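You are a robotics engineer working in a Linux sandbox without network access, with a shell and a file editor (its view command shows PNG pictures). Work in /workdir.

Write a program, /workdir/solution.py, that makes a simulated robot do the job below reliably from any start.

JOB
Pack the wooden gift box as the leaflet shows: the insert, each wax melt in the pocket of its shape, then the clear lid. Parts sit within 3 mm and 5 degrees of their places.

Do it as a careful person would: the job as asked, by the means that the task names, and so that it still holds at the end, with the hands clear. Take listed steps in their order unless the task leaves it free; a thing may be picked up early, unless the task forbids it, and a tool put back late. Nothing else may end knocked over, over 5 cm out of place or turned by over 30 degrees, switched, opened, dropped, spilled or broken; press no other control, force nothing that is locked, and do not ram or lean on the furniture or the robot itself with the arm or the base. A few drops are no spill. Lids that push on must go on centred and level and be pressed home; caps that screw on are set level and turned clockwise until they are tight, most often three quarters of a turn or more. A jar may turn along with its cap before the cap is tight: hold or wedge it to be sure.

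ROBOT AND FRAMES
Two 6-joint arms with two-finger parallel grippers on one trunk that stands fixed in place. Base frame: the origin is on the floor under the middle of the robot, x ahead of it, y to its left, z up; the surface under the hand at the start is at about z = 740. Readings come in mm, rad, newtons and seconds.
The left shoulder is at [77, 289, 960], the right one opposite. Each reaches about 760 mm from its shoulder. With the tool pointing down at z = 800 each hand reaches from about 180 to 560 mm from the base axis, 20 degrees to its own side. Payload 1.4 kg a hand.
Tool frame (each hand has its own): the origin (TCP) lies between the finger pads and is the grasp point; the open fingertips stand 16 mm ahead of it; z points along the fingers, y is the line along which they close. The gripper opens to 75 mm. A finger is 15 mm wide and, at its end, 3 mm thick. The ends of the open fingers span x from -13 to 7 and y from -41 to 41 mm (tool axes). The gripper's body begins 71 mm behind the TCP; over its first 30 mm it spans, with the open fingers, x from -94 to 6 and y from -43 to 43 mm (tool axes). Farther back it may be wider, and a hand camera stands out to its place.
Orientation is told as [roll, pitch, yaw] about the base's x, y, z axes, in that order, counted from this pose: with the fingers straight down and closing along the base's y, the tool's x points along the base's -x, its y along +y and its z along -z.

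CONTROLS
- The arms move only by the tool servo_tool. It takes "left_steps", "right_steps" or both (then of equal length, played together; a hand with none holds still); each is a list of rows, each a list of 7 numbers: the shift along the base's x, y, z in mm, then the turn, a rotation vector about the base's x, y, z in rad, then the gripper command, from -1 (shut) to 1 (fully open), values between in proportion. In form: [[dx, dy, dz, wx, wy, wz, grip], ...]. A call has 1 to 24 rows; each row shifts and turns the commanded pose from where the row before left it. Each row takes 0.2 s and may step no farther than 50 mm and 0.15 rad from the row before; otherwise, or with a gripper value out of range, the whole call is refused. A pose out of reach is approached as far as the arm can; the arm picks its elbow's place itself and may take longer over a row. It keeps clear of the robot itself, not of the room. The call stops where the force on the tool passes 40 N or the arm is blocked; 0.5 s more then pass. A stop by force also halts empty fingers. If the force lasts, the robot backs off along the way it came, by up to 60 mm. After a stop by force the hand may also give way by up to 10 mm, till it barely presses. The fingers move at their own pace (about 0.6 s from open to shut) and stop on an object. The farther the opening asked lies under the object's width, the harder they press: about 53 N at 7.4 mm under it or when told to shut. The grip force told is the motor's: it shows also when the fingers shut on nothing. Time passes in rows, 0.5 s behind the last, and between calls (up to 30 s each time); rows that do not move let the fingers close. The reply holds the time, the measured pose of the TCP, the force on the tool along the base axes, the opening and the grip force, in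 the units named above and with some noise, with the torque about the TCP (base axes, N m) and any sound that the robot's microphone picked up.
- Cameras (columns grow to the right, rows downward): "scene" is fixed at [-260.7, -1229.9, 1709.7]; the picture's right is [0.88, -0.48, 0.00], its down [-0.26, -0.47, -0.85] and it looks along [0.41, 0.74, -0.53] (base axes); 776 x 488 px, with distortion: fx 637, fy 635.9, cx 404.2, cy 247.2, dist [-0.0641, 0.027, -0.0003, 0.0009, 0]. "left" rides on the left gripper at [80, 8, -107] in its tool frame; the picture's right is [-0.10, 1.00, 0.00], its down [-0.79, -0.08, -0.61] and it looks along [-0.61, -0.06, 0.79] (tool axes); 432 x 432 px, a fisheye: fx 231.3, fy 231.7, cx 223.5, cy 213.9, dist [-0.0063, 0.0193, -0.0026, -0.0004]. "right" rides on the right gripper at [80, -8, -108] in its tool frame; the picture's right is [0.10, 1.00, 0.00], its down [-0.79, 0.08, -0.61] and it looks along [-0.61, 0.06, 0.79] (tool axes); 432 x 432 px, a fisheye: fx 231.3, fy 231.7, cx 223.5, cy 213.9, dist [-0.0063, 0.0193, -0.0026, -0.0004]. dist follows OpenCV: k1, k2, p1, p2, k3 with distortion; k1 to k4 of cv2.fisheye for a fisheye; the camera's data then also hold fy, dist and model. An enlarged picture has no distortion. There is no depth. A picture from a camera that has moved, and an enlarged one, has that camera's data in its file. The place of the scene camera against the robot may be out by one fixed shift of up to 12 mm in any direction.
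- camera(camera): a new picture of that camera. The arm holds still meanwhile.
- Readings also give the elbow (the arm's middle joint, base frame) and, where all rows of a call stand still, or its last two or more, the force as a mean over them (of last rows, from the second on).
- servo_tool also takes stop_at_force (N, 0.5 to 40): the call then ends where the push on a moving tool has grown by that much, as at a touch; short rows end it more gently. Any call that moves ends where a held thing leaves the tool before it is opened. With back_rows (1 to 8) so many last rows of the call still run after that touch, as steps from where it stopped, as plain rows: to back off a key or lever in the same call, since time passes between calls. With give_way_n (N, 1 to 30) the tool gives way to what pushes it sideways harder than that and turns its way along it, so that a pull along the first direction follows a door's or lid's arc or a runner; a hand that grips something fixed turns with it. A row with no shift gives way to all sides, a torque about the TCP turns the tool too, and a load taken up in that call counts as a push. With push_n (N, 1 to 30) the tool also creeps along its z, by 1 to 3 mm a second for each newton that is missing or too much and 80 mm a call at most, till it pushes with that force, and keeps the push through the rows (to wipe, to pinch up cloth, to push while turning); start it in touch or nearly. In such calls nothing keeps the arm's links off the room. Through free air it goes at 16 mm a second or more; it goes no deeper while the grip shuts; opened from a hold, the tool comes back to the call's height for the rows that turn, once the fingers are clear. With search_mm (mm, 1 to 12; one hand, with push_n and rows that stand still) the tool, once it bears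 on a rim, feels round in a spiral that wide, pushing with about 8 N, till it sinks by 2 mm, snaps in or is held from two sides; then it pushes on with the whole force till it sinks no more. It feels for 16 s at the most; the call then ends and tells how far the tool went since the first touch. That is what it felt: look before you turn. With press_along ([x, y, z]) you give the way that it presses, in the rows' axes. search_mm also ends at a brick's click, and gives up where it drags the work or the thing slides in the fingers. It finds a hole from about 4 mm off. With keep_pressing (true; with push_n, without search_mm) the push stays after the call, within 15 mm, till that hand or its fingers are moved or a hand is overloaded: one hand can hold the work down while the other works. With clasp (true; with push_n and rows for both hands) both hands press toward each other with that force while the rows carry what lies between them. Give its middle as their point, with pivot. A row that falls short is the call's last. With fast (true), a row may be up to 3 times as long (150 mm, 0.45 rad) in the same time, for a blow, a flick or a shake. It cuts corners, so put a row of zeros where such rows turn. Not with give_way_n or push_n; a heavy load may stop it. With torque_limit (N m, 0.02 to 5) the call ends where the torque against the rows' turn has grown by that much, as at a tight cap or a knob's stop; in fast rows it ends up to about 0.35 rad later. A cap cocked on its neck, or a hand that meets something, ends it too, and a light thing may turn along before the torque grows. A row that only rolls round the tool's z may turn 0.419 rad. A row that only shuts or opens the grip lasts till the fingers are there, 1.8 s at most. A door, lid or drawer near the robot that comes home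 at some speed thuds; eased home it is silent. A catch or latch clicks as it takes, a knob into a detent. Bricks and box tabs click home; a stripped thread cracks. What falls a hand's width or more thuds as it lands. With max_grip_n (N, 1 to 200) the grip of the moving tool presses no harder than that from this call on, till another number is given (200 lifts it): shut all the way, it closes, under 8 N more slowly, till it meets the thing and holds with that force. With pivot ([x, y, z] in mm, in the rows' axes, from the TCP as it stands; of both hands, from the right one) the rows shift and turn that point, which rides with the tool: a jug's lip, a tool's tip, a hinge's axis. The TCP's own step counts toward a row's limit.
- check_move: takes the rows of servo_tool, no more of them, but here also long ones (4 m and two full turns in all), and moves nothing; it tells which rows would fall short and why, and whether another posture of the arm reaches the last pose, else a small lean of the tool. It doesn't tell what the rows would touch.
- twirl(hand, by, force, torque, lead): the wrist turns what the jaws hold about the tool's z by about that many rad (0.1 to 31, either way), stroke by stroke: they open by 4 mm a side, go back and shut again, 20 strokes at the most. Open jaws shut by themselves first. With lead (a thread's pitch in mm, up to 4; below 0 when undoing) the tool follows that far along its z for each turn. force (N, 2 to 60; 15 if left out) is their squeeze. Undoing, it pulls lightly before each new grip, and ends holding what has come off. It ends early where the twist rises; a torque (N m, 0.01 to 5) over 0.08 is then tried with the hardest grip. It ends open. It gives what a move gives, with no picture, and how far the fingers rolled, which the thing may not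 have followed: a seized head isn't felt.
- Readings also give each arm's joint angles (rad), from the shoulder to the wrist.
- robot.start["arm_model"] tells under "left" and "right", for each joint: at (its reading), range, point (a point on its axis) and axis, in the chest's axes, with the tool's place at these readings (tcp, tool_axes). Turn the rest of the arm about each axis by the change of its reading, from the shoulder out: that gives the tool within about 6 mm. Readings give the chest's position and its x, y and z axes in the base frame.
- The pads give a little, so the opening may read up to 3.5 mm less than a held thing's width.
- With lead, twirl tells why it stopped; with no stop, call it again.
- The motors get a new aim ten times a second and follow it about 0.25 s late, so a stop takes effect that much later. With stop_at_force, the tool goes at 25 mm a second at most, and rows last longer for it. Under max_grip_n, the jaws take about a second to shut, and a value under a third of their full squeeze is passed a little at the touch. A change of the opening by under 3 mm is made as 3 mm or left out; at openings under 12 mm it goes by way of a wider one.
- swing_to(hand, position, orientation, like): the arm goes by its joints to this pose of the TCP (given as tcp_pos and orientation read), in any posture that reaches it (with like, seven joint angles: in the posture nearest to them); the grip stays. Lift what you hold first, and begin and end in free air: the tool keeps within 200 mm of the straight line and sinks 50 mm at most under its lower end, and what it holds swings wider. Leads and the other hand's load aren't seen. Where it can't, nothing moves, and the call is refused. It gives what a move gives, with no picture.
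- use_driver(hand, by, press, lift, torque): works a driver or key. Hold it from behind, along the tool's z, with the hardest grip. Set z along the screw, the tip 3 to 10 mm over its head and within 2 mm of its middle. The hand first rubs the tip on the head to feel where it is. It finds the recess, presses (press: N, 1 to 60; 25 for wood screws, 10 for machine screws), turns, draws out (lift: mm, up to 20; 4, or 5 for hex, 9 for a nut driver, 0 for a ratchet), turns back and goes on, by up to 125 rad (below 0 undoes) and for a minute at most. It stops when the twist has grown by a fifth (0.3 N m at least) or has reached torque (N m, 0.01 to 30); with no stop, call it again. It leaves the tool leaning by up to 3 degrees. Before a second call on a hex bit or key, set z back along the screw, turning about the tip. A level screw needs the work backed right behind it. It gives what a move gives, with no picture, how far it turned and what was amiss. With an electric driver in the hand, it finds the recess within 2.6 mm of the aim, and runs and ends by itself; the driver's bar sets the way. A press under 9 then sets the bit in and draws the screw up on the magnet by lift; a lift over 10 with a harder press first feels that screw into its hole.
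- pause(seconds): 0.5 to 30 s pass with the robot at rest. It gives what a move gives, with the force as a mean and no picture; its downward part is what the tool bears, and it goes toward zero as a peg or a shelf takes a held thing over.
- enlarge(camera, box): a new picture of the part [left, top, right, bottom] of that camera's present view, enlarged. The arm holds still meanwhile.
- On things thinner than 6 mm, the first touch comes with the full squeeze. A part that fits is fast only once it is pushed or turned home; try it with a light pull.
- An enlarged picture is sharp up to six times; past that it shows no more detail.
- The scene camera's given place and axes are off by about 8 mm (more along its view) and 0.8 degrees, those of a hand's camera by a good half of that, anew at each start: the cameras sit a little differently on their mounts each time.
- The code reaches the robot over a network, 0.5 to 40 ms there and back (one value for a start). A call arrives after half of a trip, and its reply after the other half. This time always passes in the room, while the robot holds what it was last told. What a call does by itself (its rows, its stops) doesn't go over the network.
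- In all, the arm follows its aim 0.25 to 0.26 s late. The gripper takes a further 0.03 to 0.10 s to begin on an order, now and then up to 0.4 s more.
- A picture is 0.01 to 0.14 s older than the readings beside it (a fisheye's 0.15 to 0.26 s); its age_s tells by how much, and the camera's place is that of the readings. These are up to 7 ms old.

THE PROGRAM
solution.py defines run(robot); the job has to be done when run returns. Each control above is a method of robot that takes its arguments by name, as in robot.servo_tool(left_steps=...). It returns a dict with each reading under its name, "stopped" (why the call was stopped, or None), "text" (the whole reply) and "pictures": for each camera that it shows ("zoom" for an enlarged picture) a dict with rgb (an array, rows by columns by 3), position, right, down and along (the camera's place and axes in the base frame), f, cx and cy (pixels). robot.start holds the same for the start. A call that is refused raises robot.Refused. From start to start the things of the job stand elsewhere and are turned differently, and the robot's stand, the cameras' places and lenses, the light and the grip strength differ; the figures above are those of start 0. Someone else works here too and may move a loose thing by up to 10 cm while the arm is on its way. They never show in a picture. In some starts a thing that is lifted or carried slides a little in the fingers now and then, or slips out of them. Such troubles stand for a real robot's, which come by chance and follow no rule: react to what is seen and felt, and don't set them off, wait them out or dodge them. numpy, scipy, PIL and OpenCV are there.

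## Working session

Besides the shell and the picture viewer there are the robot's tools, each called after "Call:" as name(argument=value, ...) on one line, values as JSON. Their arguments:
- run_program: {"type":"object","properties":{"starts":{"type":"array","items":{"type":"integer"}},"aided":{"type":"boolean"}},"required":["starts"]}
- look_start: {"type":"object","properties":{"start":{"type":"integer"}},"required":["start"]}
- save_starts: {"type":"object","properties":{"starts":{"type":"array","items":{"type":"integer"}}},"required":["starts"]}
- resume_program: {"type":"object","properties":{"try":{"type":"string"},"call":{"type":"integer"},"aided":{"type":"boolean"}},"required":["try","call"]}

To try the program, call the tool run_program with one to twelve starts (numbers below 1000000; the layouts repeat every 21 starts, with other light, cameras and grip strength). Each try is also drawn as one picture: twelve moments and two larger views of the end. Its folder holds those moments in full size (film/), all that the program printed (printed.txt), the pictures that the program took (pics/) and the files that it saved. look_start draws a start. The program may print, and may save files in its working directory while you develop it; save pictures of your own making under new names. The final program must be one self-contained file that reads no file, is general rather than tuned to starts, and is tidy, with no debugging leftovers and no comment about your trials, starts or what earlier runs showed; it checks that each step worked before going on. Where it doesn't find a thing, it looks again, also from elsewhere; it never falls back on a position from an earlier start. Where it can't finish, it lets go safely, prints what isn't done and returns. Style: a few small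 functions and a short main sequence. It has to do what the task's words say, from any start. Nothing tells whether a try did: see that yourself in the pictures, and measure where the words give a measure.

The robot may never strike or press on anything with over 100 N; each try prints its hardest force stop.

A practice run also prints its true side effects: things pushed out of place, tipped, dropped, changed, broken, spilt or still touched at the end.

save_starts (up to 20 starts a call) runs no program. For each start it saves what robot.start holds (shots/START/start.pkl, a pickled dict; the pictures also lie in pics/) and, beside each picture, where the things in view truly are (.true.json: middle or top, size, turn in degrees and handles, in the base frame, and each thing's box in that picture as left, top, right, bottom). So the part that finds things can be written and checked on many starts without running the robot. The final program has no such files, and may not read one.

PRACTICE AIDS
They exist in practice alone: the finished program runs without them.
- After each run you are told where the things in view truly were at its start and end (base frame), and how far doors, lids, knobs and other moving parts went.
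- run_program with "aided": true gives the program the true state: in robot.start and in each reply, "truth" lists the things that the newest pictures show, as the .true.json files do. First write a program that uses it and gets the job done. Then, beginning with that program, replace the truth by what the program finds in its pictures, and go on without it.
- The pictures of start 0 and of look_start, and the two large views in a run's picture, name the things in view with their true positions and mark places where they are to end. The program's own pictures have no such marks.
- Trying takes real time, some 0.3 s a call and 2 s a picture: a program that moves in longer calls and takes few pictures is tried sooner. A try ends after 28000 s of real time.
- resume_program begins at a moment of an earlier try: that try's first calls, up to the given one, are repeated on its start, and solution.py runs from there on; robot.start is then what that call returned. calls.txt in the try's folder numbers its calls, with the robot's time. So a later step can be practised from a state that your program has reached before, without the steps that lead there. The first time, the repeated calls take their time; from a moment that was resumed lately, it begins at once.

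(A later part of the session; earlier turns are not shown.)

```bash
cd /workdir && cat src/plan.py src/steps.py src/main.py
```

```text
# ---------------------------------------------------------------- choosing grips


def placed(poses, points):
    return points @ np.swapaxes(poses[..., :3, :3], -1, -2) + poses[..., None, :3, 3]


def clearances(points, things):
    """The least distance of each set of points (last but one axis) from each solid of the things."""
    return np.array([d.min(-1) for thing in things for d in thing.distances(points)] + [np.full(points.shape[:-2], 999)])


def opening(width):
    return width + 14


def strain(side, poses):
    """How awkward the tool poses are for the arm; endless where they are out of its reach."""
    q, stretch = joints(side, poses)
    within = (stretch < REACH) & (q > LIMITS[0]).all(-1) & (q < LIMITS[1]).all(-1)
    lean = np.degrees(np.arccos(-poses[..., 2, 2].clip(-1, 1)))
    by_trunk = ([192, 886] - placed(poses, np.array([[80, 0, -107]]))[..., 0, ::2]).min(-1).clip(0)  # the camera, in x and z
    cost = ((stretch - 480).clip(0) / 25) ** 2 + (lean / 45) ** 4 + (q[..., 5] / 2.5) ** 2 + (by_trunk / 7) ** 2
    return np.where(within, cost, np.inf)


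def grip_costs(grips, poses, others=()):
    """The cost of holding a part, by its pose, the arm and the grip; it rises where the others are in the hand's way."""
    tools = np.array(poses)[:, None] @ np.array([grip for grip, _ in grips])
    cost = np.stack([strain(side, tools) for side in SIDE], 1)
    if others:
        points = placed(tools, np.array([np.concatenate(hand_points(opening(width))) for _, width in grips]))
        room = np.r_[clearances(points, others), [points[..., 2].min(-1) - TABLE]]
        cost += (((5 - room).clip(0) / 3) ** 3).sum(0).clip(0, 1000)[:, None]
    return cost


def end_costs(part, grips, others, nearer=0):
    """The same for the part in its place, by the way round that it goes in. Held by its rib, the insert would hide the box."""
    poses = [shift(-nearer) @ part.base.pose @ part.place @ turn for turn in part.turns]
    cost = grip_costs(grips, poses, [thing for thing in others if thing.name != "box" and not nearer])
    return np.where([width > 8 for _, width in grips], cost, np.inf)


def free_poses(part, others, ground):
    """Poses in front of the box or beside it in which the part and the fingers have room, and the cost of going by way of them."""
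    box_x, box_y, width = ground
    xs, ys = (range(-140, 1, 20), range(-260, 261, 20)) if part.large else (range(-215, -110, 20), range(-240, 241, 30))
    poses = np.array([shift(box_x + x, box_y + y, TABLE) @ spin(z=yaw) for x in xs for y in ys for yaw in range(0, 360, 15)])
    beyond = np.abs(placed(poses, at_height(part.outline, 0))[..., 1] - box_y).max(1) - width
    room = clearances(placed(poses, np.r_[part.rim(), part.rim() / 2]), others).min(0)
    need = 15 if part.large else 25
    moved = np.linalg.norm(placed(poses, part.rim()) - apply(levelled(part.pose, TABLE), part.rim()), axis=-1)
    cost = 1.5 + ((need - room).clip(0) / 5) ** 2 + (beyond.clip(0) / 15) ** 2 + moved.mean(1) / 400 + 5 * (moved.max(1) < 15)
    free = (room > need / 2) & (beyond < 50)
    return poses[free], cost[free]


def plan(part, others, ground):
    """The arm, grip and target pose for the part, and whether that is its place or a spot to take it again from."""
    if isinstance(part.holder, Hand):
        grips = [(inv(part.local), part.holder.gap)]
        start = np.array([[0 if side == part.holder.side else np.inf] for side in SIDE])
    else:
        grips, start = part.grips, grip_costs(part.grips, [part.pose], others)[0] + part.tried.repeat(len(LEANS), 1)
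    best_end = end_costs(part, part.grips, others).min(0)
    targets = [part.base.pose @ part.place @ turn for turn in part.turns]
    cost = start + end_costs(part, grips, others) + (1000 if isinstance(part.holder, Hand) and part.failures > 1 else 0)
    if cost.min() > best_end.min() + 3:
        spots, detours = free_poses(part, others, ground)

        def by_way_of(some, obstacles):
            onward = (grip_costs(part.grips, spots[some], obstacles) + best_end).min((1, 2)) + detours[some]
            return start + grip_costs(grips, spots[some], obstacles) + onward[:, None, None]

        least = by_way_of(slice(None), ()).min((1, 2)) if len(spots) else np.zeros(0)
        for k in range(0, min(len(spots), 600), 30):
            some = np.argsort(least)[k:k + 30]
            if least[some[0]] < cost.min():
                targets, cost = [*targets, *spots[some]], np.r_[cost, by_way_of(some, others)]
    if cost.min() == np.inf:
        raise Stopped(f"the {part.name} or its place is out of reach")
    target, arm, grip = np.unravel_index(cost.argmin(), cost.shape)
    part.tried[arm, grip // len(LEANS)] += not part.holder
    return list(SIDE)[arm], grips[grip], targets[target], target < len(part.turns)


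def overlook(point):
    """The arm and the pose from which its camera sees this point of the table best."""
    poses = np.array([shift(*point[:2], TABLE + 15) @ spin(y=-lean) @ DOWN @ shift(-20, 0, -115) for lean in range(10, 46, 5)])
    cost = np.array([strain(side, poses) + joints(side, poses)[1] / 500 for side in SIDE])
    arm, k = np.unravel_index(cost.argmin(), cost.shape)
    return list(SIDE)[arm], poses[k]


# ---------------------------------------------------------------- the steps

PARK = {side: shift(290, 390 * sign, 940) @ spin(z=-15 * sign) @ DOWN for side, sign in SIDE.items()}
LOOKOUTS = [(side, shift(x, y * SIDE[side], 930) @ spin(y=-lean) @ DOWN)
            for spots in ([(460, 170, 10), (330, 170, 0)], [(540, 120, 18), (480, 300, 10), (330, 300, 0), (400, 30, 5)])
            for side in SIDE for x, y, lean in spots]


class Job:
    def __init__(self, robot):
        self.robot, self.hands = robot, {side: Hand(robot, side) for side in SIDE}
        self.box, self.insert, self.melts, self.lid = make_things()
        self.things = [self.box, self.insert, self.lid, *self.melts]
        self.ground, self.drawn, self.inspected = None, 0, False

    def others(self, *parts):
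        return [thing for thing in self.things if thing not in parts and not thing.lost and not getattr(thing.holder, "lost", False)]

    def held_by(self, holder):
        return [thing for thing in self.things if thing.holder is holder]

    def guide(self, part):
        """The thing by which the part's place is seen."""
        return self.box if part is self.insert else self.insert

    def unpacked(self):
        riders = self.held_by(self.insert)
        return [part for part in (self.insert, *self.melts, self.lid) if (self.box if part is self.insert else part) not in riders]

    # ---- moving

    def travel(self, hand, goal):
        """Go to the goal, high enough to pass over everything, and higher beside the job's own stretch of the table."""
        load = self.held_by(hand)
        points = np.concatenate([*hand_points(hand.gap), *(apply(thing.local, thing.rim()) for thing in load)])
        _, middle, width = self.ground or (0, 0, 0)
        for top in min(hand.pose[2, 3], goal[2, 3]) + np.arange(0, 151, 10):
            A, B = (shift(z=max(0, top - T[2, 3])) @ T for T in (hand.pose, goal))
            path = placed(np.array([tool_pose(hand.side, q) for q in way(hand.side, A, B, 15, False)]), points)
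            lowest = TABLE + np.where(np.abs(path[..., 1] - middle) > width + 30, 105, 34)
            if (path[..., 2] > lowest).all() and clearances(path, self.others(*load)).min() > 14:
                break
        if top > hand.pose[2, 3] + 2:
            hand.move(A, 12)
        hand.move(B, 22, straight=False)
        if top > goal[2, 3] + 2:
            hand.move(goal, 12)
        hand.doubt = 0.9 * hand.doubt + 0.1 * DOUBT

    def park(self, hand):
        if np.linalg.norm((hand.pose - PARK[hand.side])[:3, 3]) > 30:
            hand.rise(max(0, 860 - hand.pose[2, 3]), 15)
            self.travel(hand, PARK[hand.side])

    def use(self, side):
        """The hand of that side, with the other one out of its way."""
        for hand in self.hands.values():
            if hand.side != side:
                self.park(hand)
        return self.hands[side]

    # ---- seeing

    def guesses(self, hand, view, thing, off, yaws):
        """Poses to try for the thing: its own, turned by these angles, and at other heights."""
        if thing.loose:
            poses = [shift(z=z) @ thing.pose for z in ((0, -7, 7) if off > 6 else (0,))]
        else:
            expected = levelled(thing.pose, self.floor(thing))
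            steps = round(np.sqrt(hand.sway(expected)[1][2, 2]) / 3.5 - 0.4)
            poses = [along_sight(view.camera[:3, 3], expected, expected[2, 3] + 7 * k) for k in sorted(range(-steps, steps + 1), key=abs)]
        return [T @ spin(z=yaw) for T in poses for yaw in yaws]

    def measure(self, hand, view, thing, off, need=0.6, poses=None):
        """Fit the thing to the picture within some mm of where it is expected. What lies level also calibrates the hand."""
        model, floor, eye = thing.model, self.floor(thing), view.camera[:3, 3]
        for rider in self.held_by(thing):
            model = model.joined(rider.model, rider.local, shown=off > 10)
        others = [(other.model, other.pose) for other in self.others(thing, *self.held_by(thing))]
        poses = poses or self.guesses(hand, view, thing, off, np.array([0, -1, 1, -2, 2]) * off * (0.12 if thing.large else 0.5))

        def prior(T):
            if thing.loose:
                return (T, spread([6, 6, 8], [5, 5, 5])) if off > 4 else (thing.pose, spread([1.5] * 3, [1] * 3))
            centre, doubt = along_sight(eye, levelled(T, T[2, 3]), floor), spread([0, 0, 10], [20, 20, 0])
            doubt[np.ix_(LEVEL, LEVEL)] = hand.sway(centre)[1]
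            return centre, doubt

        found, T, left = locate(view, model, poses, off, others, prior)
        if found < need:
            return False
        if not thing.loose:
            T = hand.calibrate(T, left, floor)
            view.camera = hand.pose @ hand.mount
        thing.pose, thing.lost = T, False
        return True

    def floor(self, thing):
        """The height on which the thing stands."""
        return TABLE + (FLOOR if thing is self.insert and self.box.holder else 0)

    def check(self, hand, thing, off):
        """Look at the thing, and again more widely; it counts as lost if it isn't there."""
        for reach in (off, 2 * off, 32):
            if self.measure(hand, hand.look(thing.corners(), reach / 110), thing, reach):
                return
        thing.lost = thing.holder is not hand
        raise Stopped(f"the {thing.name} isn't where it was")

    def identify(self, hand, thing):
        """Whether a close look shows the whole thing somewhere about its present pose."""
        view = hand.look(thing.corners(), 0.09 if thing.loose else 0.06)
        yaws = (0, 180, -5, 5, 175, 185) if thing.large else range(0, 360 // len(thing.turns), 12)
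        poses = fallen_poses(view, thing) if thing.loose else self.guesses(hand, view, thing, 16, yaws)
        seen = self.measure(hand, view, thing, 7 if thing.loose and not thing.large else 16, 0.68, poses)
        return seen and view.shows(view.pixels(apply(thing.pose, thing.rim()))).mean() > 0.8

    def survey(self, hand):
        """Look for the lost things from where the hand is."""
        view = hand.wide()
        for thing in (thing for thing in self.things if thing.lost):
            last = thing.pose
            for thing.pose in likely_poses(view, thing):
                if self.identify(hand, thing):
                    break
            else:
                thing.pose, thing.lost = last, True
            view.camera = hand.pose @ hand.mount

    def search(self):
        """Go from one lookout to the next till nothing is lost, first to where a thing was last seen."""
        for side, lookout in [overlook(thing.pose[:3, 3]) for thing in self.things if thing.lost and self.ground] + LOOKOUTS:
            if not any(thing.lost for thing in self.things):
                break
            if not any(thing.large for thing in self.held_by(self.hands[side])):
                self.travel(self.use(side), lookout)
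                self.survey(self.hands[side])
        for part in self.unpacked():
            part.loose ^= part.lost
        if not self.box.holder and yaw_of(self.box.pose) > 0:
            self.box.pose = self.box.pose @ spin(z=180)
        if not self.ground and not self.box.lost:
            x, y = self.box.pose[:2, 3]
            self.ground = x, y, max(np.abs(thing.corners()[:, 1] - y).max() for thing in self.others(*self.melts))

    def sight(self, hand, part, off):
        """Measure the part and what it goes into in one picture; gives the part's misfit."""
        guide = self.guide(part)
        view = hand.wide() if part.large else hand.look(apply(part.pose, at_height(rectangle(50, 50), 0)))
        if not self.measure(hand, view, part, 4, need=0.7):
            self.check(hand, part, 7)
        if not self.measure(hand, view, guide, off):
            self.check(hand, guide, max(off, 8))
        return part.misfit()

    def inspect(self):
        """Look at the filled box from above: measure how it lies round the insert, and see that every melt sits."""
        side, lookout = overlook(self.insert.pose[:3, 3])
        hand = self.use(side)
        self.travel(hand, lookout)
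        self.check(hand, self.insert, 24)
        self.check(hand, self.insert, 4)
        for thing in self.held_by(self.insert):
            nominal, view = thing.local, hand.look(thing.corners())
            seen = self.measure(hand, view, thing, 3, need=0.5)
            if thing is self.box:
                thing.local = levelled(along_sight(apply(inv(self.insert.pose), view.camera[:3, 3]), thing.local, -FLOOR), -FLOOR)
            elif seen and thing.sits(4.5):
                thing.local = nominal
            else:
                thing.pass_to(None)
                thing.lost = not seen
        self.inspected = self.unpacked() == [self.lid]

    # ---- handling

    def pick(self, hand, part, grip, width):
        hand.open(opening(width))
        self.travel(hand, shift(z=45) @ part.pose @ grip)
        planned = part.pose
        self.check(hand, part, 14)
        if np.linalg.norm((part.pose - planned)[:3, 3]) > 40 or angle(inv(planned) @ part.pose) > 15:
            raise Stopped(f"the {part.name} has moved")
        hand.settle(shift(z=18) @ part.pose @ grip, 2)
        for _ in range(4):
            self.check(hand, part, 5)
            if np.linalg.norm((part.pose @ grip - hand.pose)[:3, 3]) < 1.8:
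                break
            hand.settle(part.pose @ grip, 1)
        if np.linalg.norm((part.pose @ grip - hand.pose)[:3, 3]) > 5:
            raise Stopped(f"the fingers don't get round the {part.name}")
        self.lift(hand, part, width)

    def lift(self, hand, part, width):
        hand.shut(part.squeeze)
        if abs(hand.gap - width) > min(6, 0.6 * width):
            raise Stopped(f"the fingers missed the {part.name}")
        part.pass_to(hand)
        part.loose = True
        hand.rise(22)
        self.check(hand, part, 5)

    def put_down(self, hand, part, spot):
        self.travel(hand, shift(z=35) @ spot @ inv(part.local))
        self.measure(hand, hand.look(part.corners()), part, 8)
        hand.settle(spot @ inv(part.local), 1.5, 2)
        part.pass_to(None)
        part.loose, part.tried = False, 0 * part.tried
        hand.open(hand.gap + 12)
        hand.rise(30)
        self.check(hand, part, 8)

    def put_in(self, hand, part, goal):
        """Line the part up just over its place and lower it by the shoulder alone, till it enters."""
        self.travel(hand, goal @ shift(z=part.depth + (40 if part.large else 26)) @ inv(part.local))
        self.sight(hand, part, 20)
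        hand.settle(part.goal() @ shift(z=part.depth + 13) @ inv(part.local), 2, 3)
        self.sight(hand, part, 5)
        for bias in (0, 0, 1.3, -1.3, 0, 2.5, -2.5):
            self.line_up(hand, part, bias)
            hand.swoop(0, part.misfit()[2] + 1)
            aside, _, high = self.sight(hand, part, 4)
            if high < part.depth - (2.5 if aside > 1.6 else 0):
                return self.leave(hand, part)
            hand.swoop(0, -8)
            self.sight(hand, part, 4)
        self.guide(part).lost = True
        raise Stopped(f"the {part.name} doesn't go in")

    def line_up(self, hand, part, bias):
        """Correct by the joints' readings and check by eye, till the part hovers right. The bias shifts it along the line of sight."""
        for attempt in range(8):
            mouth = shift(*bias * unit((part.pose - hand.pose @ hand.mount)[:3, 3] * [1, 1, 0])) @ part.goal() @ shift(z=part.depth - 2)
            within = (1.3 if part.large else 0.8) + 0.1 * attempt
            for nudges in range(8):
                change, off = hand.correction(mouth, part)
                if off < within:
                    break
                hand.swoop(change, -10 if part.large else -7.5, learn=True)
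            if not nudges:
                break
            self.sight(hand, part, 4)

    def leave(self, hand, part):
        """Let go of the part in its place, and take it out again unless it sinks home."""
        width = hand.gap
        part.pass_to(None)
        part.pose = part.goal()
        hand.open(width + 12)
        self.sight(hand, part, 4)
        if not part.sits(3.5):
            self.lift(hand, part, width)
            raise Stopped(f"the {part.name} didn't sink home")
        rider = self.box if part is self.insert else part
        rider.local = inv(part.place) if part is self.insert else inv(self.insert.pose) @ part.goal()
        rider.holder, rider.loose = self.insert, True
        self.insert.model, self.insert.loose = insert_model(boxed=True), False
        hand.rise(30)

    def recover(self):
        """After a step that went wrong: bring the hands up, and give up as lost what has left the fingers."""
        for hand in self.hands.values():
            if hand.grip == -1 and (not self.held_by(hand) or hand.is_empty()):
                for part in self.held_by(hand):
                    part.pass_to(None)
                    part.lost = True
                hand.open(hand.gap + 12)
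            if hand.pose[2, 3] < TABLE + 110:
                hand.rise(35)

    def advance(self, part):
        """Take the part, and bring it to its place or to a spot where it can be taken better."""
        self.search()
        if part.lost or self.guide(part).lost:
            raise Stopped(f"the {part.name} or its place can't be found")
        if not part.holder:
            self.draw_near(part)
            if part is self.lid and not self.inspected:
                return self.inspect()
            side, grip, _, _ = plan(part, self.others(part), self.ground)
            self.pick(self.use(side), part, *grip)
            part.failures = 0
        side, _, target, final = plan(part, self.others(part), self.ground)
        (self.put_in if final else self.put_down)(self.use(side), part, target)

    def attempt(self, step, *arguments):
        """Whether the step ran through without a mishap."""
        try:
            step(*arguments)
            return True
        except (Stopped, self.robot.Refused) as trouble:
            print(trouble)
            self.recover()
            return False

    # ---- bringing the box within reach

    def shove(self, tip, leans, gap, by):
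        """Slide the box away from the robot, or toward it, with both fingertips at this point of the insert's frame."""
        grips = [(finger_pose(tip, 90, lean), gap) for lean in leans]
        cost = grip_costs(grips, [self.insert.pose, self.insert.pose @ shift(y=by)]).sum(0)
        arm, k = np.unravel_index(cost.argmin(), cost.shape)
        hand = self.use(list(SIDE)[arm])
        hand.open(gap)
        self.travel(hand, shift(z=45) @ self.insert.pose @ grips[k][0])
        self.check(hand, self.insert, 14)
        before = self.insert.pose
        hand.settle(before @ grips[k][0], 1.5)
        hand.move(before @ shift(y=by + 8 * np.sign(by)) @ grips[k][0], 5)
        self.insert.pose = before @ shift(y=by)
        hand.move(before @ shift(y=by) @ grips[k][0], 5)
        hand.rise(45)
        self.check(hand, self.insert, 14)
        self.drawn -= (inv(before) @ self.insert.pose)[1, 3]

    def draw_near(self, part):
        """Draw the box nearer by the insert's rib if the arms reach the part's place badly and the table is free."""
        def effort(parts, nearer):
            return max(end_costs(part, part.grips, (), nearer).min() for part in parts) / (0.7 if part.large else 1.6)

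        if part is self.insert or effort([part], 0) < 1.6:
            return
        alike = [other for other in self.unpacked() if other.large == part.large]
        about = [thing for thing in self.others(self.insert) if not thing.holder and not thing.loose]
        nearer = 0
        while nearer < 170 and effort(alike, nearer) > 1:
            if clearances(apply(shift(-nearer - 10) @ self.box.pose, self.box.rim()), about).min() < 8:
                break
            nearer += 10
        if nearer:
            self.shove((0, 22, PLATE + 3), range(24, 51, 3), 54, -nearer)

    def push_back(self):
        if self.drawn > 25:
            self.shove((0, -89, -2), [46], 60, self.drawn)


def run(robot):
    job = Job(robot)
    for hand in job.hands.values():
        hand.find_fingers()
    while job.unpacked() and job.unpacked()[0].rounds < 12:
        part = job.unpacked()[0]
        part.rounds += 1
        if not job.attempt(job.advance, part):
            part.failures += 1
    for part in job.unpacked():
        print("not done:", part.name)
        if part.holder:
            part.failures += 2
            job.attempt(job.advance, part)
    job.attempt(job.push_back)
    for hand in job.hands.values():
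        job.attempt(job.park, hand)
```

```bash
cd /workdir && cat tools/dbg.py && cat tools/sum.py && timeout 500 python3 tools/mock.py 1 4 2>&1 | tail -5
```

```text
# ================================================================ dev harness (not part of the final program)
import pickle, time, traceback
np.set_printoptions(precision=1, suppress=True, linewidth=200)
LOG = open('log.txt', 'w'); REC = []; STATE = dict(n=0, truth=[], t=0)
def log(*a): LOG.write(' '.join(map(str, a)) + '\n'); LOG.flush()
class Spy:
    def __init__(s, robot): s.r = robot; s.start = robot.start; s.Refused = robot.Refused
    def __getattr__(s, name):
        def call(**k):
            r = getattr(s.r, name)(**k); STATE['n'] += 1; STATE['z'] = STATE.get('z', -1) + (name == 'enlarge')
            if r.get('truth'): STATE['truth'] = r['truth']
            STATE['t'] = r.get('time_s', STATE['t']); STATE['last'] = r
            if r.get('stopped'): log('   !!STOP', r['stopped'])
            for line in str(r.get('text', '')).split('\n'):
                if any(w in line.lower() for w in ('sound', 'thud', 'click', 'hear', 'short', 'keeps clear')): log('   !!', line[:200])
            return r
        return call
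def truth_of(name):
    key = {'box': 'gift box', 'insert': 'insert', 'lid': 'ribboned lid'}.get(name, name + ' wax')
    for t in STATE['truth']:
        if key in t['name']: return t
def tstr(name):
    t = truth_of(name)
    return '' if not t else 'true %s z%s yaw %s tilt %s' % (t['centre'][:2], t['foot_top_z'][0], t['yaw'], t['tilt'])
def pstr(T): return '%s yaw %.1f tilt %.1f' % (T[:3, 3], yaw_of(T), tilt_of(T))
_fit = fit
def fit(view, model, T, *a, **k):
    r = _fit(view, model, T, *a, **k); STATE.setdefault('found', []).append(r[0]); STATE['fit'] = r; return r
def hook(cls, name, before=None, after=None):
    f = getattr(cls, name)
    def g(*a, **k):
        if before: before(*a, **k)
        r = f(*a, **k)
        if after: after(r, *a, **k)
        return r
    setattr(cls, name, g)
def m0(job, hand, view, thing, *a, **k):
    STATE['found'] = []
    REC.append(dict(n=STATE['n'], pic=STATE['pic'], riders=[(o.name, o.local) for o in job.held_by(thing)], name=thing.name, camera=view.camera.copy(), prior=thing.pose.copy(), hand=hand.pose, gap=hand.gap, side=hand.side, args=(a, k),
                    motors=hand.motors.copy(), play=hand.play.copy(), offsets=hand.offsets.copy(), doubt=hand.doubt.copy(), mount=hand.mount, held=thing.holder is hand,
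                    others=[(o.name, o.pose) for o in job.others(thing)], truth=STATE['truth']))
def m1(r, job, hand, view, thing, *a, **k):
    REC[-1].update(ok=r, pose=thing.pose.copy(), found=STATE['found'], after=view.camera.copy())
    log('  #%d %s %s %s f%d' % (STATE['n'], thing.name, 'ok' if r else 'FAIL', '%.2f(%d)' % (max(STATE['found']), len(STATE['found'])), view.f), pstr(thing.pose), tstr(thing.name))
hook(Job, 'measure', m0, m1)
hook(Job, 'sight', None, lambda r, *a, **k: log('  misfit %.1f %.1f %.1f' % r, apply(inv(a[2].goal()), a[2].pose[:3, 3]), np.degrees(rotvec(inv(a[2].goal()) @ a[2].pose))))
for nm in ('pick', 'put_in', 'put_down', 'leave', 'inspect', 'shove', 'recover'):
    if hasattr(Job, nm): hook(Job, nm, lambda *a, nm=nm, **k: log('%s #%d t%.0f' % (nm.upper(), STATE['n'], STATE['t']), *[getattr(x, 'name', getattr(x, 'side', '')) for x in a[1:]]))
hook(Hand, 'settle', lambda h, *a, **k: STATE.update(n0=STATE['n']), lambda r, h, goal, *a, **k: log('  settle x%d' % (STATE['n'] - STATE['n0']), (h.pose - goal)[:3, 3], '%.1fdeg' % angle(inv(goal) @ h.pose), 'F', np.array(STATE['last'][h.side + '_wrist_force'])))
hook(Hand, 'shut', None, lambda r, h, *a: log('  shut gap', h.gap, STATE['last'][h.side + '_gripper_force']))
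hook(Hand, 'find_fingers', None, lambda r, h: log('fingers', h.side, '%.2f' % STATE['fit'][0], (h.mount @ inv(inv(h.reading(h.robot.start)) @ camera_pose(h.lens)))[:3, 3]))
def sw0(h, change, down, **k): STATE['q0'] = h.links.copy()
def sw1(r, h, change, down, **k): log('    swoop', np.round(1000 * (change + np.zeros(6))).astype(int), '%.1f' % down, 'did', np.round(1000 * (h.links - STATE['q0'])).astype(int), 'off %.1f' % STATE.get('off', 0))
hook(Hand, 'swoop', sw0, sw1)
hook(Hand, 'correction', None, lambda r, *a: STATE.update(off=r[1]))
_plan = plan
def plan(part, *a, **k):
    r = _plan(part, *a, **k); G = part.pose @ r[1][0]; hd = lambda G: np.degrees(np.arctan2(-G[0, 1], G[1, 1]))
    log(' plan %s width %.0f lean %.0f head %.0f>%.0f' % (r[0], r[1][1], np.degrees(np.arccos(-G[2, 2].clip(-1, 1))), hd(G), hd(r[2] @ r[1][0])), '' if r[3] else 'via ' + pstr(r[2])); return r
_print = print
def print(*a): log('PRINT #%d' % STATE['n'], *a); _print(*a)
hook(Job, 'survey', None, lambda r, job, hand: log('SURVEY #%d lost' % STATE['n'], [t.name for t in job.things if t.lost], hand.side, hand.offsets * 1000))
def v1(v, h, p):
    STATE['pic'] = dict(png=cv2.imencode('.png', p['rgb'])[1].tobytes(), f=p['f'], cx=p['cx'], cy=p['cy'])
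    REC.append(dict(n=STATE['n'], pic=STATE['pic'], name='zoom', camera=v.camera, gap=h.gap, mount=h.mount, hand=h.pose, truth=STATE['truth']))
hook(Hand, 'view', None, v1)
_run = run
def run(robot):
    t0 = time.process_time()
    try: _run(Spy(robot))
    except Exception: log(traceback.format_exc()); print(traceback.format_exc()[-600:])
    log('END calls %d sim %.0f cpu %.0f' % (STATE['n'], STATE['t'], time.process_time() - t0))
    pickle.dump(REC, open('rec.pkl', 'wb'))
"""sum.py RUN : a compact story of each log"""
import sys,glob,re
for d in sorted(glob.glob(f'/workdir/runs/{sys.argv[1]}*')):
    try: L=open(d+'/log.txt').read().split('\n')
    except Exception: print(d,'no log'); continue
    out=[]
    for i,l in enumerate(L):
        w=l.split()
        if l.startswith('PICK'): out.append('\n '+w[4][:4]+w[1]+w[3][0].upper())
        elif l.startswith('PUT_IN'): out.append('in')
        elif l.startswith('PUT_DOWN'): out.append('down')
        elif l.startswith('LEAVE'): out.append('leave')
        elif l.startswith(('SHOVE','INSPECT')): out.append('\n '+w[0].lower()+w[1])
        elif l.startswith('PRINT'): out.append('<'+' '.join(w[1:])[:70]+'>')
        elif l.startswith('SURVEY'): out.append('S')
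        elif l.startswith(('END','Traceback')): out.append('\n '+l)
        elif l.startswith('   !!') and 'STOP' not in l: out.append('{'+l[6:60]+'}')
        elif 'swoop [0 0 0 0 0 0]' in l and float(l.split(']')[1].split()[0])>0:
            m=[x for x in L[i:i+9] if 'misfit' in x][:1]
            if m: out.append('(%s %s)'%(m[0].split()[1],m[0].split()[3]))
    print(d.split('/')[-1],' '.join(out))
4 167 SSS insR27 staR30 hexR33 heaL39 triR18 squR24 droR30 shove-40 lidL39 shove39
```

Call:
run_program(starts=[5,6,4,8,10,11], aided=true)

```text
start 5: the program ran to its end; ended at 841 s after 376 calls; force stops 1, the hardest at 40 N; side effects: none; picture: runs/027_start5/film.png
truly, at the start (base frame, mm): cream box insert middle [576.0, -174.0, 754.0], turned 1.0 degrees; pink heart wax melt middle [518.0, -65.0, 751.0], turned 177.0 degrees; orange hexagon wax melt middle [469.0, 232.0, 751.0], turned -32.0 degrees; yellow star wax melt middle [486.0, 51.0, 751.0], turned 85.0 degrees; blue drop wax melt middle [524.0, 126.0, 751.0], turned -87.0 degrees; green square wax melt middle [431.0, -170.0, 751.0], turned 78.0 degrees; purple triangle wax melt middle [450.0, -18.0, 751.0], turned 21.0 degrees; clear ribboned lid middle [644.0, 262.0, 767.0], turned 16.0 degrees; mould funnel middle [523.0, 415.0, 754.0], turned -80.0 degrees; pink mould half middle [628.0, 420.0, 786.0], turned -70.0 degrees; yellow mould band middle [493.0, 515.0, 746.0], turned -99.0 degrees; wooden gift box middle [668.0, 25.0, 749.0], turned -90.0 degrees
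truly, at the end (base frame, mm): cream box insert middle [676.0, 27.0, 760.0], turned -91.0 degrees; pink heart wax melt middle [518.0, -65.0, 751.0], turned 177.0 degrees; orange hexagon wax melt middle [469.0, 232.0, 751.0], turned -32.0 degrees; yellow star wax melt middle [484.0, 51.0, 751.0], turned 87.0 degrees; blue drop wax melt middle [486.0, 166.0, 751.0], turned -125.0 degrees; green square wax melt middle [431.0, -170.0, 751.0], turned 78.0 degrees; purple triangle wax melt middle [450.0, -18.0, 751.0], turned 21.0 degrees; clear ribboned lid middle [644.0, 262.0, 767.0], turned 16.0 degrees; mould funnel middle [523.0, 415.0, 754.0], turned -80.0 degrees; yellow mould band middle [493.0, 515.0, 746.0], turned -99.0 degrees; red mould band middle [493.0, 615.0, 746.0], turned -85.0 degrees; pink mould half middle [628.0, 420.0, 786.0], turned -70.0 degrees; steel mould foot middle [608.0, 565.0, 757.0], turned -90.0 degrees; blue mould band middle [523.0, 715.0, 746.0], turned -78.0 degrees
the insert isn't where it was
stopped in row 5 (left hand): the force on the tool passed its limit at 40 N (the readings are from after the stop); the commanded pose is now the measured one
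the insert isn't where it was
the insert isn't where it was
the insert isn't where it was
the insert isn't where it was
the star or its place is out of reach
the insert isn't where it was
the star or its place is out of reach
the insert isn't where it was
the star or its place is out of reach
the insert isn't where it was
not done: star
not done: hexagon
not done: heart
not done: triangle
not done: square
not done: drop
not done: lid

start 6: the program ran to its end; ended at 590 s after 367 calls; force stops 0; side effects: none; picture: runs/027_start6/film.png
truly, at the start (base frame, mm): cream box insert middle [569.0, -212.0, 754.0], turned 1.0 degrees; pink heart wax melt middle [397.0, 64.0, 751.0], turned -175.0 degrees; orange hexagon wax melt middle [405.0, 131.0, 751.0], turned -28.0 degrees; yellow star wax melt middle [473.0, -12.0, 751.0], turned 55.0 degrees; blue drop wax melt middle [403.0, -69.0, 751.0], turned 165.0 degrees; green square wax melt middle [478.0, -108.0, 751.0], turned 47.0 degrees; purple triangle wax melt middle [484.0, 87.0, 751.0], turned 78.0 degrees; clear ribboned lid middle [597.0, 268.0, 767.0], turned -9.0 degrees; mould funnel middle [473.0, 415.0, 754.0], turned -80.0 degrees; wooden gift box middle [618.0, 25.0, 749.0], turned -90.0 degrees
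truly, at the end (base frame, mm): cream box insert middle [609.0, 23.0, 760.0], turned -91.0 degrees; pink heart wax melt middle [640.0, 84.0, 761.0], turned -92.0 degrees; orange hexagon wax melt middle [642.0, 23.0, 761.0], turned -33.0 degrees; yellow star wax melt middle [638.0, -38.0, 761.0], turned 53.0 degrees; blue drop wax melt middle [580.0, 86.0, 761.0], turned -91.0 degrees; green square wax melt middle [576.0, 25.0, 761.0], turned 89.0 degrees; purple triangle wax melt middle [574.0, -35.0, 761.0], turned 29.0 degrees; clear ribboned lid middle [611.0, 24.0, 773.0], turned -91.0 degrees; mould funnel middle [473.0, 415.0, 754.0], turned -80.0 degrees; yellow mould band middle [443.0, 515.0, 746.0], turned -99.0 degrees; pink mould half middle [578.0, 420.0, 786.0], turned -70.0 degrees; red mould band middle [443.0, 615.0, 746.0], turned -85.0 degrees; steel mould foot middle [558.0, 565.0, 757.0], turned -90.0 degrees; blue mould band middle [473.0, 715.0, 746.0], turned -78.0 degrees

start 4: the program ran to its end; ended at 565 s after 371 calls; force stops 0; side effects: none; picture: runs/027_start4/film.png
truly, at the start (base frame, mm): cream box insert middle [560.0, -256.0, 754.0], turned -1.0 degrees; pink heart wax melt middle [433.0, -77.0, 751.0], turned -119.0 degrees; orange hexagon wax melt middle [356.0, -74.0, 751.0], turned 60.0 degrees; yellow star wax melt middle [340.0, 120.0, 751.0], turned -105.0 degrees; blue drop wax melt middle [367.0, -220.0, 751.0], turned 124.0 degrees; green square wax melt middle [421.0, -151.0, 751.0], turned -76.0 degrees; purple triangle wax melt middle [439.0, 44.0, 751.0], turned -153.0 degrees; clear ribboned lid middle [512.0, 210.0, 767.0], turned -7.0 degrees; wooden gift box middle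 [568.0, -25.0, 749.0], turned -90.0 degrees; mould funnel middle [423.0, 365.0, 754.0], turned -80.0 degrees
truly, at the end (base frame, mm): cream box insert middle [552.0, -25.0, 760.0], turned -91.0 degrees; pink heart wax melt middle [584.0, 36.0, 761.0], turned -92.0 degrees; orange hexagon wax melt middle [584.0, -26.0, 761.0], turned 28.0 degrees; yellow star wax melt middle [583.0, -89.0, 761.0], turned -162.0 degrees; blue drop wax melt middle [523.0, 37.0, 761.0], turned -91.0 degrees; green square wax melt middle [520.0, -25.0, 761.0], turned -90.0 degrees; purple triangle wax melt middle [517.0, -91.0, 761.0], turned 149.0 degrees; clear ribboned lid middle [552.0, -23.0, 773.0], turned -91.0 degrees; mould funnel middle [423.0, 365.0, 754.0], turned -80.0 degrees; yellow mould band middle [393.0, 465.0, 746.0], turned -99.0 degrees; red mould band middle [393.0, 565.0, 746.0], turned -85.0 degrees; pink mould half middle [528.0, 370.0, 786.0], turned -70.0 degrees; steel mould foot middle [508.0, 515.0, 757.0], turned -90.0 degrees; blue mould band middle [423.0, 665.0, 746.0], turned -78.0 degrees; pink mould half middle [528.0, 655.0, 786.0], turned 75.0 degrees

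start 8: the program ran to its end; ended at 963 s after 620 calls; force stops 0; side effects: none; picture: runs/027_start8/film.png
truly, at the start (base frame, mm): cream box insert middle [615.0, -217.0, 754.0], turned -3.0 degrees; pink heart wax melt middle [485.0, 8.0, 751.0], turned 118.0 degrees; orange hexagon wax melt middle [430.0, 195.0, 751.0], turned -70.0 degrees; yellow star wax melt middle [421.0, -74.0, 751.0], turned -43.0 degrees; blue drop wax melt middle [444.0, -156.0, 751.0], turned 130.0 degrees; green square wax melt middle [424.0, -249.0, 751.0], turned -57.0 degrees; purple triangle wax melt middle [472.0, 79.0, 751.0], turned 123.0 degrees; clear ribboned lid middle [595.0, 200.0, 767.0], turned -1.0 degrees; yellow mould band middle [443.0, 465.0, 746.0], turned -99.0 degrees; mould funnel middle [473.0, 365.0, 754.0], turned -80.0 degrees; red mould band middle [443.0, 565.0, 746.0], turned -85.0 degrees; pink mould half middle [578.0, 370.0, 786.0], turned -70.0 degrees; steel mould foot middle [558.0, 515.0, 757.0], turned -90.0 degrees; blue mould band middle [473.0, 665.0, 746.0], turned -78.0 degrees; pink mould half middle [578.0, 655.0, 786.0], turned 75.0 degrees; wooden gift box middle [618.0, -25.0, 749.0], turned -90.0 degrees
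truly, at the end (base frame, mm): cream box insert middle [613.0, -21.0, 760.0], turned -75.0 degrees; pink heart wax melt middle [627.0, 47.0, 761.0], turned -75.0 degrees; orange hexagon wax melt middle [644.0, -13.0, 761.0], turned -76.0 degrees; yellow star wax melt middle [661.0, -72.0, 761.0], turned -75.0 degrees; blue drop wax melt middle [568.0, 31.0, 761.0], turned -76.0 degrees; green square wax melt middle [582.0, -30.0, 761.0], turned -75.0 degrees; purple triangle wax melt middle [597.0, -93.0, 761.0], turned 165.0 degrees; clear ribboned lid middle [615.0, -21.0, 773.0], turned -75.0 degrees; yellow mould band middle [443.0, 465.0, 746.0], turned -99.0 degrees; mould funnel middle [473.0, 365.0, 754.0], turned -80.0 degrees; red mould band middle [443.0, 565.0, 746.0], turned -85.0 degrees; pink mould half middle [578.0, 370.0, 786.0], turned -70.0 degrees; steel mould foot middle [558.0, 515.0, 757.0], turned -90.0 degrees; blue mould band middle [473.0, 665.0, 746.0], turned -78.0 degrees; pink mould half middle [578.0, 655.0, 786.0], turned 75.0 degrees
the star didn't sink home
the fingers missed the star
the star didn't sink home

start 10: the program ran to its end; ended at 1380 s after 783 calls; force stops 0; side effects: none; picture: runs/027_start10/film.png
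truly, at the start (base frame, mm): cream box insert middle [517.0, -240.0, 754.0], turned 7.0 degrees; pink heart wax melt middle [353.0, -196.0, 751.0], turned -100.0 degrees; orange hexagon wax melt middle [349.0, 251.0, 751.0], turned 29.0 degrees; yellow star wax melt middle [397.0, -81.0, 751.0], turned 119.0 degrees; blue drop wax melt middle [301.0, -305.0, 751.0], turned 23.0 degrees; green square wax melt middle [306.0, -34.0, 751.0], turned 83.0 degrees; purple triangle wax melt middle [310.0, 185.0, 751.0], turned 33.0 degrees; clear ribboned lid middle [504.0, 180.0, 767.0], turned 5.0 degrees; wooden gift box middle [518.0, -25.0, 749.0], turned -90.0 degrees; mould funnel middle [373.0, 365.0, 754.0], turned -80.0 degrees; pink mould half middle [478.0, 370.0, 786.0], turned -70.0 degrees; yellow mould band middle [343.0, 465.0, 746.0], turned -99.0 degrees
truly, at the end (base frame, mm): cream box insert middle [508.0, -31.0, 760.0], turned -90.0 degrees; pink heart wax melt middle [538.0, 30.0, 761.0], turned -90.0 degrees; orange hexagon wax melt middle [539.0, -32.0, 761.0], turned 30.0 degrees; yellow star wax melt middle [538.0, -94.0, 761.0], turned 126.0 degrees; blue drop wax melt middle [478.0, 30.0, 761.0], turned -88.0 degrees; green square wax melt middle [475.0, -32.0, 761.0], turned 0.0 degrees; purple triangle wax melt middle [479.0, -94.0, 761.0], turned -89.0 degrees; clear ribboned lid middle [370.0, 176.0, 767.0], turned 1.0 degrees; mould funnel middle [373.0, 365.0, 754.0], turned -80.0 degrees; yellow mould band middle [343.0, 465.0, 746.0], turned -99.0 degrees; pink mould half middle [478.0, 370.0, 786.0], turned -70.0 degrees; red mould band middle [343.0, 565.0, 746.0], turned -85.0 degrees; steel mould foot middle [458.0,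 515.0, 757.0], turned -90.0 degrees; blue mould band middle [373.0, 665.0, 746.0], turned -78.0 degrees; pink mould half middle [478.0, 655.0, 786.0], turned 75.0 degrees
the star isn't where it was
the insert isn't where it was
the insert isn't where it was
the hexagon has moved
the heart isn't where it was
the heart isn't where it was
the heart isn't where it was
the insert isn't where it was
the insert isn't where it was
the triangle has moved
the square isn't where it was
the insert isn't where it was
stopped in row 18 (left hand): the arm was blocked; the commanded pose is now the measured one
the insert isn't where it was
stopped in row 18 (left hand): the arm was blocked; the commanded pose is now the measured one
the insert isn't where it was
stopped in row 18 (left hand): the arm was blocked; the commanded pose is now the measured one
the insert isn't where it was
stopped in row 18 (left hand): the arm was blocked; the commanded pose is now the measured one
not done: lid

start 11: the program ran to its end; ended at 537 s after 371 calls; force stops 0; side effects: none; picture: runs/027_start11/film.png
truly, at the start (base frame, mm): cream box insert middle [542.0, -162.0, 754.0], turned -179.0 degrees; pink heart wax melt middle [421.0, -23.0, 751.0], turned -87.0 degrees; orange hexagon wax melt middle [425.0, 69.0, 751.0], turned 13.0 degrees; yellow star wax melt middle [389.0, 210.0, 751.0], turned 0.0 degrees; blue drop wax melt middle [457.0, 142.0, 751.0], turned -22.0 degrees; green square wax melt middle [399.0, -100.0, 751.0], turned -118.0 degrees; purple triangle wax melt middle [341.0, 10.0, 751.0], turned -16.0 degrees; clear ribboned lid middle [548.0, 314.0, 767.0], turned -10.0 degrees; wooden gift box middle [568.0, 75.0, 749.0],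 turned -90.0 degrees; mould funnel middle [423.0, 465.0, 754.0], turned -80.0 degrees; pink mould half middle [528.0, 470.0, 786.0], turned -70.0 degrees; yellow mould band middle [393.0, 565.0, 746.0], turned -99.0 degrees
truly, at the end (base frame, mm): cream box insert middle [564.0, 77.0, 760.0], turned -90.0 degrees; pink heart wax melt middle [595.0, 139.0, 761.0], turned -90.0 degrees; orange hexagon wax melt middle [596.0, 77.0, 761.0], turned 31.0 degrees; yellow star wax melt middle [598.0, 17.0, 761.0], turned -19.0 degrees; blue drop wax melt middle [533.0, 139.0, 761.0], turned -90.0 degrees; green square wax melt middle [532.0, 77.0, 761.0], turned -89.0 degrees; purple triangle wax melt middle [530.0, 17.0, 761.0], turned 31.0 degrees; clear ribboned lid middle [565.0, 76.0, 773.0], turned -90.0 degrees; mould funnel middle [423.0, 465.0, 754.0], turned -80.0 degrees; yellow mould band middle [393.0, 565.0, 746.0], turned -99.0 degrees; pink mould half middle [528.0, 470.0, 786.0], turned -70.0 degrees; red mould band middle [393.0, 665.0, 746.0], turned -85.0 degrees; steel mould foot middle [508.0, 615.0, 757.0], turned -90.0 degrees; blue mould band middle [423.0, 765.0, 746.0], turned -78.0 degrees
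```

```bash
cd /workdir && python3 tools/sum.py 027
```

```text
027_start10 S S S S 
 inse#33R in (3.9 13.1) (3.5 3.9) leave 
 star#77R <#82 the star isn't where it was> S 
 star#86R in (1.9 -0.7) leave 
 hexa#119L in <#153 the insert isn't where it was> S in <#172 the insert isn't where it was> S down 
 hexa#196R <#202 the hexagon has moved> 
 hexa#203R in (0.6 3.2) leave 
 hear#243R <#248 the heart isn't where it was> S 
 hear#255L <#261 the heart isn't where it was> S 
 hear#272L <#279 the heart isn't where it was> S 
 hear#288R in (0.5 6.0) leave 
 tria#322L in <#351 the insert isn't where it was> S in <#370 the insert isn't where it was> S down {left hand out of reach, approached as far as the arm c} {left hand out of reach, approached as far as the arm c} 
 tria#396R <#402 the triangle has moved> 
 tria#403R in (1.0 1.7) leave 
 squa#444R <#450 the square isn't where it was> S 
 squa#455R in (1.2 1.6) leave 
 drop#498R in (1.3 1.7) leave 
 inspect#533 
 lid#547L in <#590 the insert isn't where it was> <#595 stopped in row 18 (left hand): the arm was blocked; the commanded> S S down 
 lid#619L in <#647 the insert isn't where it was> <#651 stopped in row 18 (left hand): the arm was blocked; the commanded> S down 
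 lid#672L in <#701 the insert isn't where it was> <#705 stopped in row 18 (left hand): the arm was blocked; the commanded> S down 
 lid#726L in <#754 the insert isn't where it was> <#759 stopped in row 18 (left hand): the arm was blocked; the commanded> <#760 not done: lid> S down 
 END calls 783 sim 1380 cpu 173
027_start11 S S 
 inse#22R down 
 inse#63L in (1.7 3.8) leave 
 star#98L in (1.0 5.9) leave 
 hexa#130L in (0.8 2.9) leave 
 hear#160L in (0.5 6.2) leave 
 tria#189L in (0.4 5.5) leave 
 squa#232L in (0.9 2.7) leave 
 drop#268L in (0.6 0.1) leave 
 inspect#312 
 lid#322L in (1.3 3.0) leave 
 END calls 371 sim 537 cpu 63
027_start4 S S S 
 inse#31R in (3.2 4.8) leave 
 star#80R in (2.7 3.7) leave 
 hexa#129R in (1.1 3.7) leave 
 hear#159L in (0.6 3.6) leave 
 tria#207R in (0.2 -0.1) leave 
 squa#237R in (0.7 0.6) leave 
 drop#264R in (1.6 2.9) leave 
 shove#301 
 inspect#313 
 lid#326L in (2.2 2.8) leave 
 END calls 371 sim 565 cpu 72
027_start5 S S S S S 
 inse#37R down 
 inse#67L in (2.0 0.7) leave 
 shove#97 <#116 the insert isn't where it was> S 
 shove#121 <#125 stopped in row 5 (left hand): the force on the tool passed its li> 
 shove#126 <#148 the insert isn't where it was> S 
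 shove#153 <#174 the insert isn't where it was> S 
 shove#179 <#200 the insert isn't where it was> S 
 shove#205 <#226 the insert isn't where it was> S 
 shove#231 <#252 the star or its place is out of reach> 
 shove#253 <#275 the insert isn't where it was> S 
 shove#280 <#300 the star or its place is out of reach> 
 shove#301 <#323 the insert isn't where it was> S 
 shove#328 <#349 the star or its place is out of reach> 
 shove#350 <#372 the insert isn't where it was> <#373 not done: star> <#373 not done: hexagon> <#373 not done: heart> <#373 not done: triangle> <#373 not done: square> <#373 not done: drop> <#373 not done: lid> 
 END calls 376 sim 841 cpu 58
027_start6 S S S 
 inse#26R in (1.5 8.1) leave 
 star#73R in (0.9 0.7) leave 
 hexa#108L in (0.5 6.9) leave 
 hear#139L in (0.7 2.7) leave 
 tria#184R in (1.6 3.8) leave 
 squa#231L in (1.0 2.0) leave 
 drop#265L in (0.6 1.5) leave 
 shove#291 
 inspect#302 
 lid#312L in (1.3 3.7) leave 
 shove#348 
 END calls 367 sim 590 cpu 77
027_start8 S S S 
 inse#27R in (1.3 0.0) leave 
 star#75R in (1.4 7.3) leave <#109 the star didn't sink home> in (0.5 7.8) leave <#131 the fingers missed the star> 
 star#133R in (1.0 8.0) (1.1 7.9) leave <#172 the star didn't sink home> in (1.7 6.6) (0.9 7.9) leave 
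 hexa#199R down 
 hexa#235R in (0.9 3.8) leave 
 hear#281L down 
 hear#323L in (1.5 4.4) leave 
 tria#363R in (1.2 6.1) leave 
 squa#413R in (0.5 3.5) leave 
 drop#451R down 
 drop#490L in (0.9 1.1) leave 
 shove#530 
 inspect#544 
 shove#554 
 lid#567L in (1.7 6.6) leave 
 shove#600 
 END calls 620 sim 963 cpu 120
```

View /workdir/runs/027_start5/film.png

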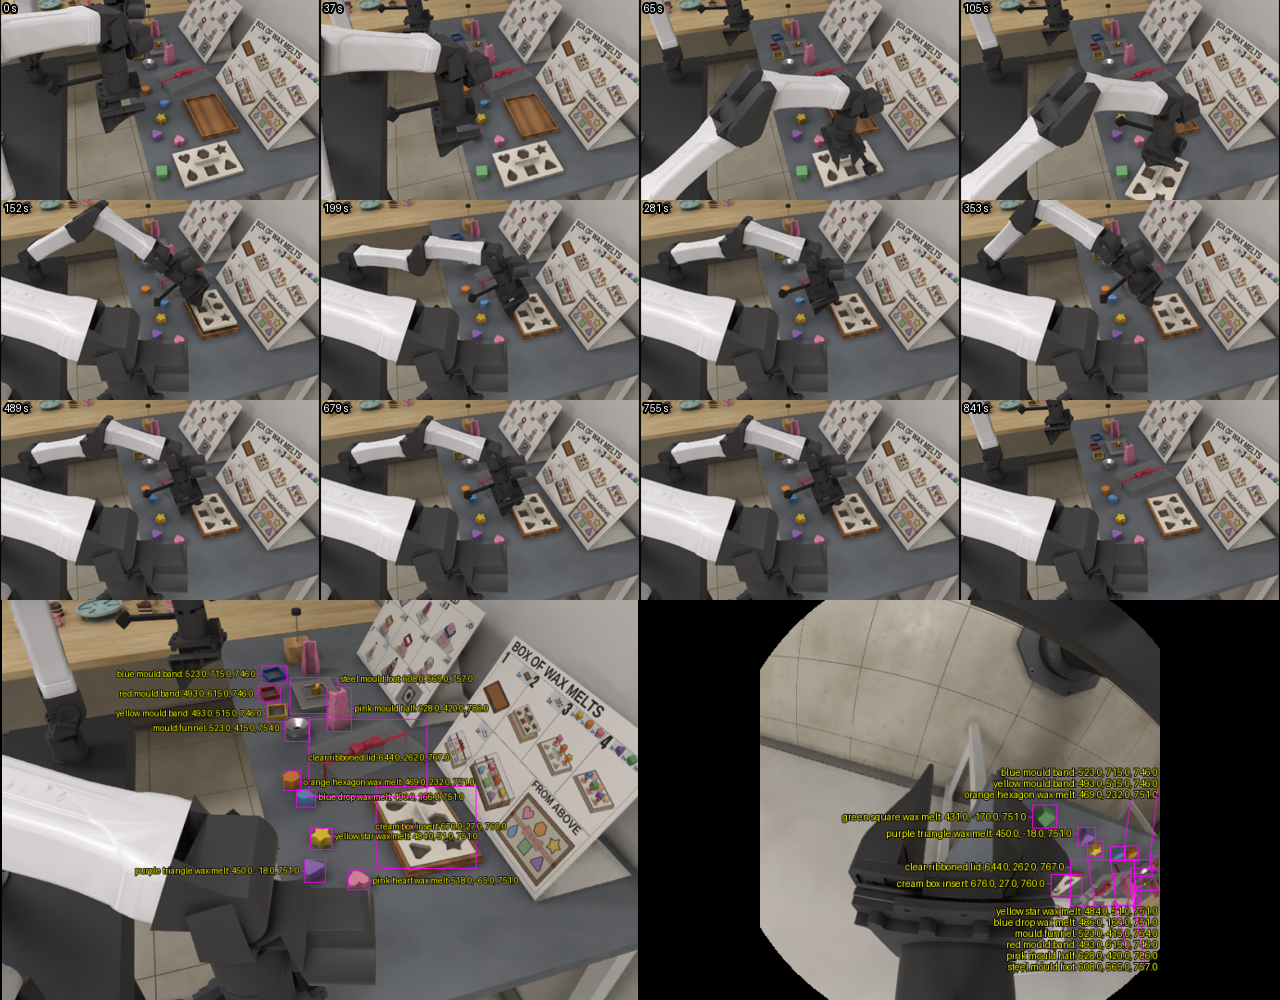

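```bash
cd /workdir && awk '/SHOVE #97/,/SHOVE #153/' runs/027_start5/log.txt | cut -c1-190; grep -n "fingers\|SURVEY" runs/027_start5/log.txt | head -12
```

```text
SHOVE #97 t165    
  #100 insert ok 0.84(9) f318 [665.7  19.2 745.9] yaw -91.2 tilt 0.1 true [666.0, 27.0] z746.0 yaw -90.0 tilt 0
  settle x10 [-93.4  42.  -18.8] 1.5deg F [-3.7  0.4  1.5]
  #114 insert FAIL 0.28(4) f230 [625.7  20.1 745.9] yaw -91.2 tilt 0.1 true [676.0, 27.0] z746.0 yaw -91.0 tilt 0
  #115 insert FAIL 0.28(4) f230 [625.7  20.1 745.9] yaw -91.2 tilt 0.1 true [676.0, 27.0] z746.0 yaw -91.0 tilt 0
  #116 insert FAIL 0.26(4) f230 [625.7  20.1 745.9] yaw -91.2 tilt 0.1 true [676.0, 27.0] z746.0 yaw -91.0 tilt 0
PRINT #116 the insert isn't where it was
RECOVER #116 t211
  #121 insert ok 0.80(9) f393 [677.1  20.2 746.1] yaw -91.7 tilt 0.1 true [676.0, 27.0] z746.0 yaw -91.0 tilt 0
SURVEY #121 lost [] left [ -0.    1.2  -1.9  -7.4 -23.7  14.6]
SHOVE #121 t220    
  #124 insert ok 0.82(9) f326 [675.9  19.2 746. ] yaw -91.5 tilt 0.0 true [676.0, 27.0] z746.0 yaw -91.0 tilt 0
   !!STOP stopped in row 5 (left hand): the force on the tool passed its limit at 40 N (the readings are from after the stop); the commanded pose is now the measured one
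PRINT #125 stopped in row 5 (left hand): the force on the tool passed its limit at 40 N (the readings are from after the stop); the commanded pose is now the measured one
RECOVER #125 t228
SHOVE #126 t230    
  #130 insert ok 0.76(9) f317 [676.1  19.8 746. ] yaw -91.5 tilt 0.0 true [676.0, 27.0] z746.0 yaw -91.0 tilt 0
  settle x10 [-116.7   52.7  -19.9] 5.1deg F [ 1.5 -0.5 12.7]
  #146 insert FAIL 0.31(4) f230 [626.1  21.1 746.1] yaw -91.5 tilt 0.0 true [676.0, 27.0] z746.0 yaw -91.0 tilt 0
  #147 insert FAIL 0.31(4) f230 [626.1  21.1 746.1] yaw -91.5 tilt 0.0 true [676.0, 27.0] z746.0 yaw -91.0 tilt 0
  #148 insert FAIL 0.31(4) f230 [626.1  21.1 746.1] yaw -91.5 tilt 0.0 true [676.0, 27.0] z746.0 yaw -91.0 tilt 0
PRINT #148 the insert isn't where it was
RECOVER #148 t281
  #153 insert ok 0.81(9) f403 [677.3  19.1 746.1] yaw -91.9 tilt 0.0 true [676.0, 27.0] z746.0 yaw -91.0 tilt 0
SURVEY #153 lost [] left [ -0.    1.3  -1.2 -11.8 -24.1  17.2]
SHOVE #153 t290    
1:fingers left 0.86 [-0.1 -4.1  6.7]
2:fingers right 1.00 [-3.7  2.1  1.4]
12:SURVEY #16 lost ['lid'] left [ -0.   -3.8  -5.2  -5.2 -19.8  -9.7]
14:SURVEY #19 lost ['lid'] left [ -0.   -3.8  -5.2  -5.2 -19.8  -9.7]
15:SURVEY #25 lost ['lid'] right [0. 0. 0. 0. 0. 0.]
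16:SURVEY #27 lost ['lid'] right [0. 0. 0. 0. 0. 0.]
18:SURVEY #34 lost [] left [ -0.   -1.5  -4.2  -5.5 -19.5  -9.6]
73:SURVEY #121 lost [] left [ -0.    1.2  -1.9  -7.4 -23.7  14.6]
88:SURVEY #153 lost [] left [ -0.    1.3  -1.2 -11.8 -24.1  17.2]
98:SURVEY #179 lost [] left [ -0.   -0.   -0.8 -11.8 -26.5  19.6]
108:SURVEY #205 lost [] left [ -0.    0.5   0.8 -11.  -26.1  20.2]
118:SURVEY #231 lost [] left [ -0.   -0.7   0.9 -12.6 -27.5  22.1]
```

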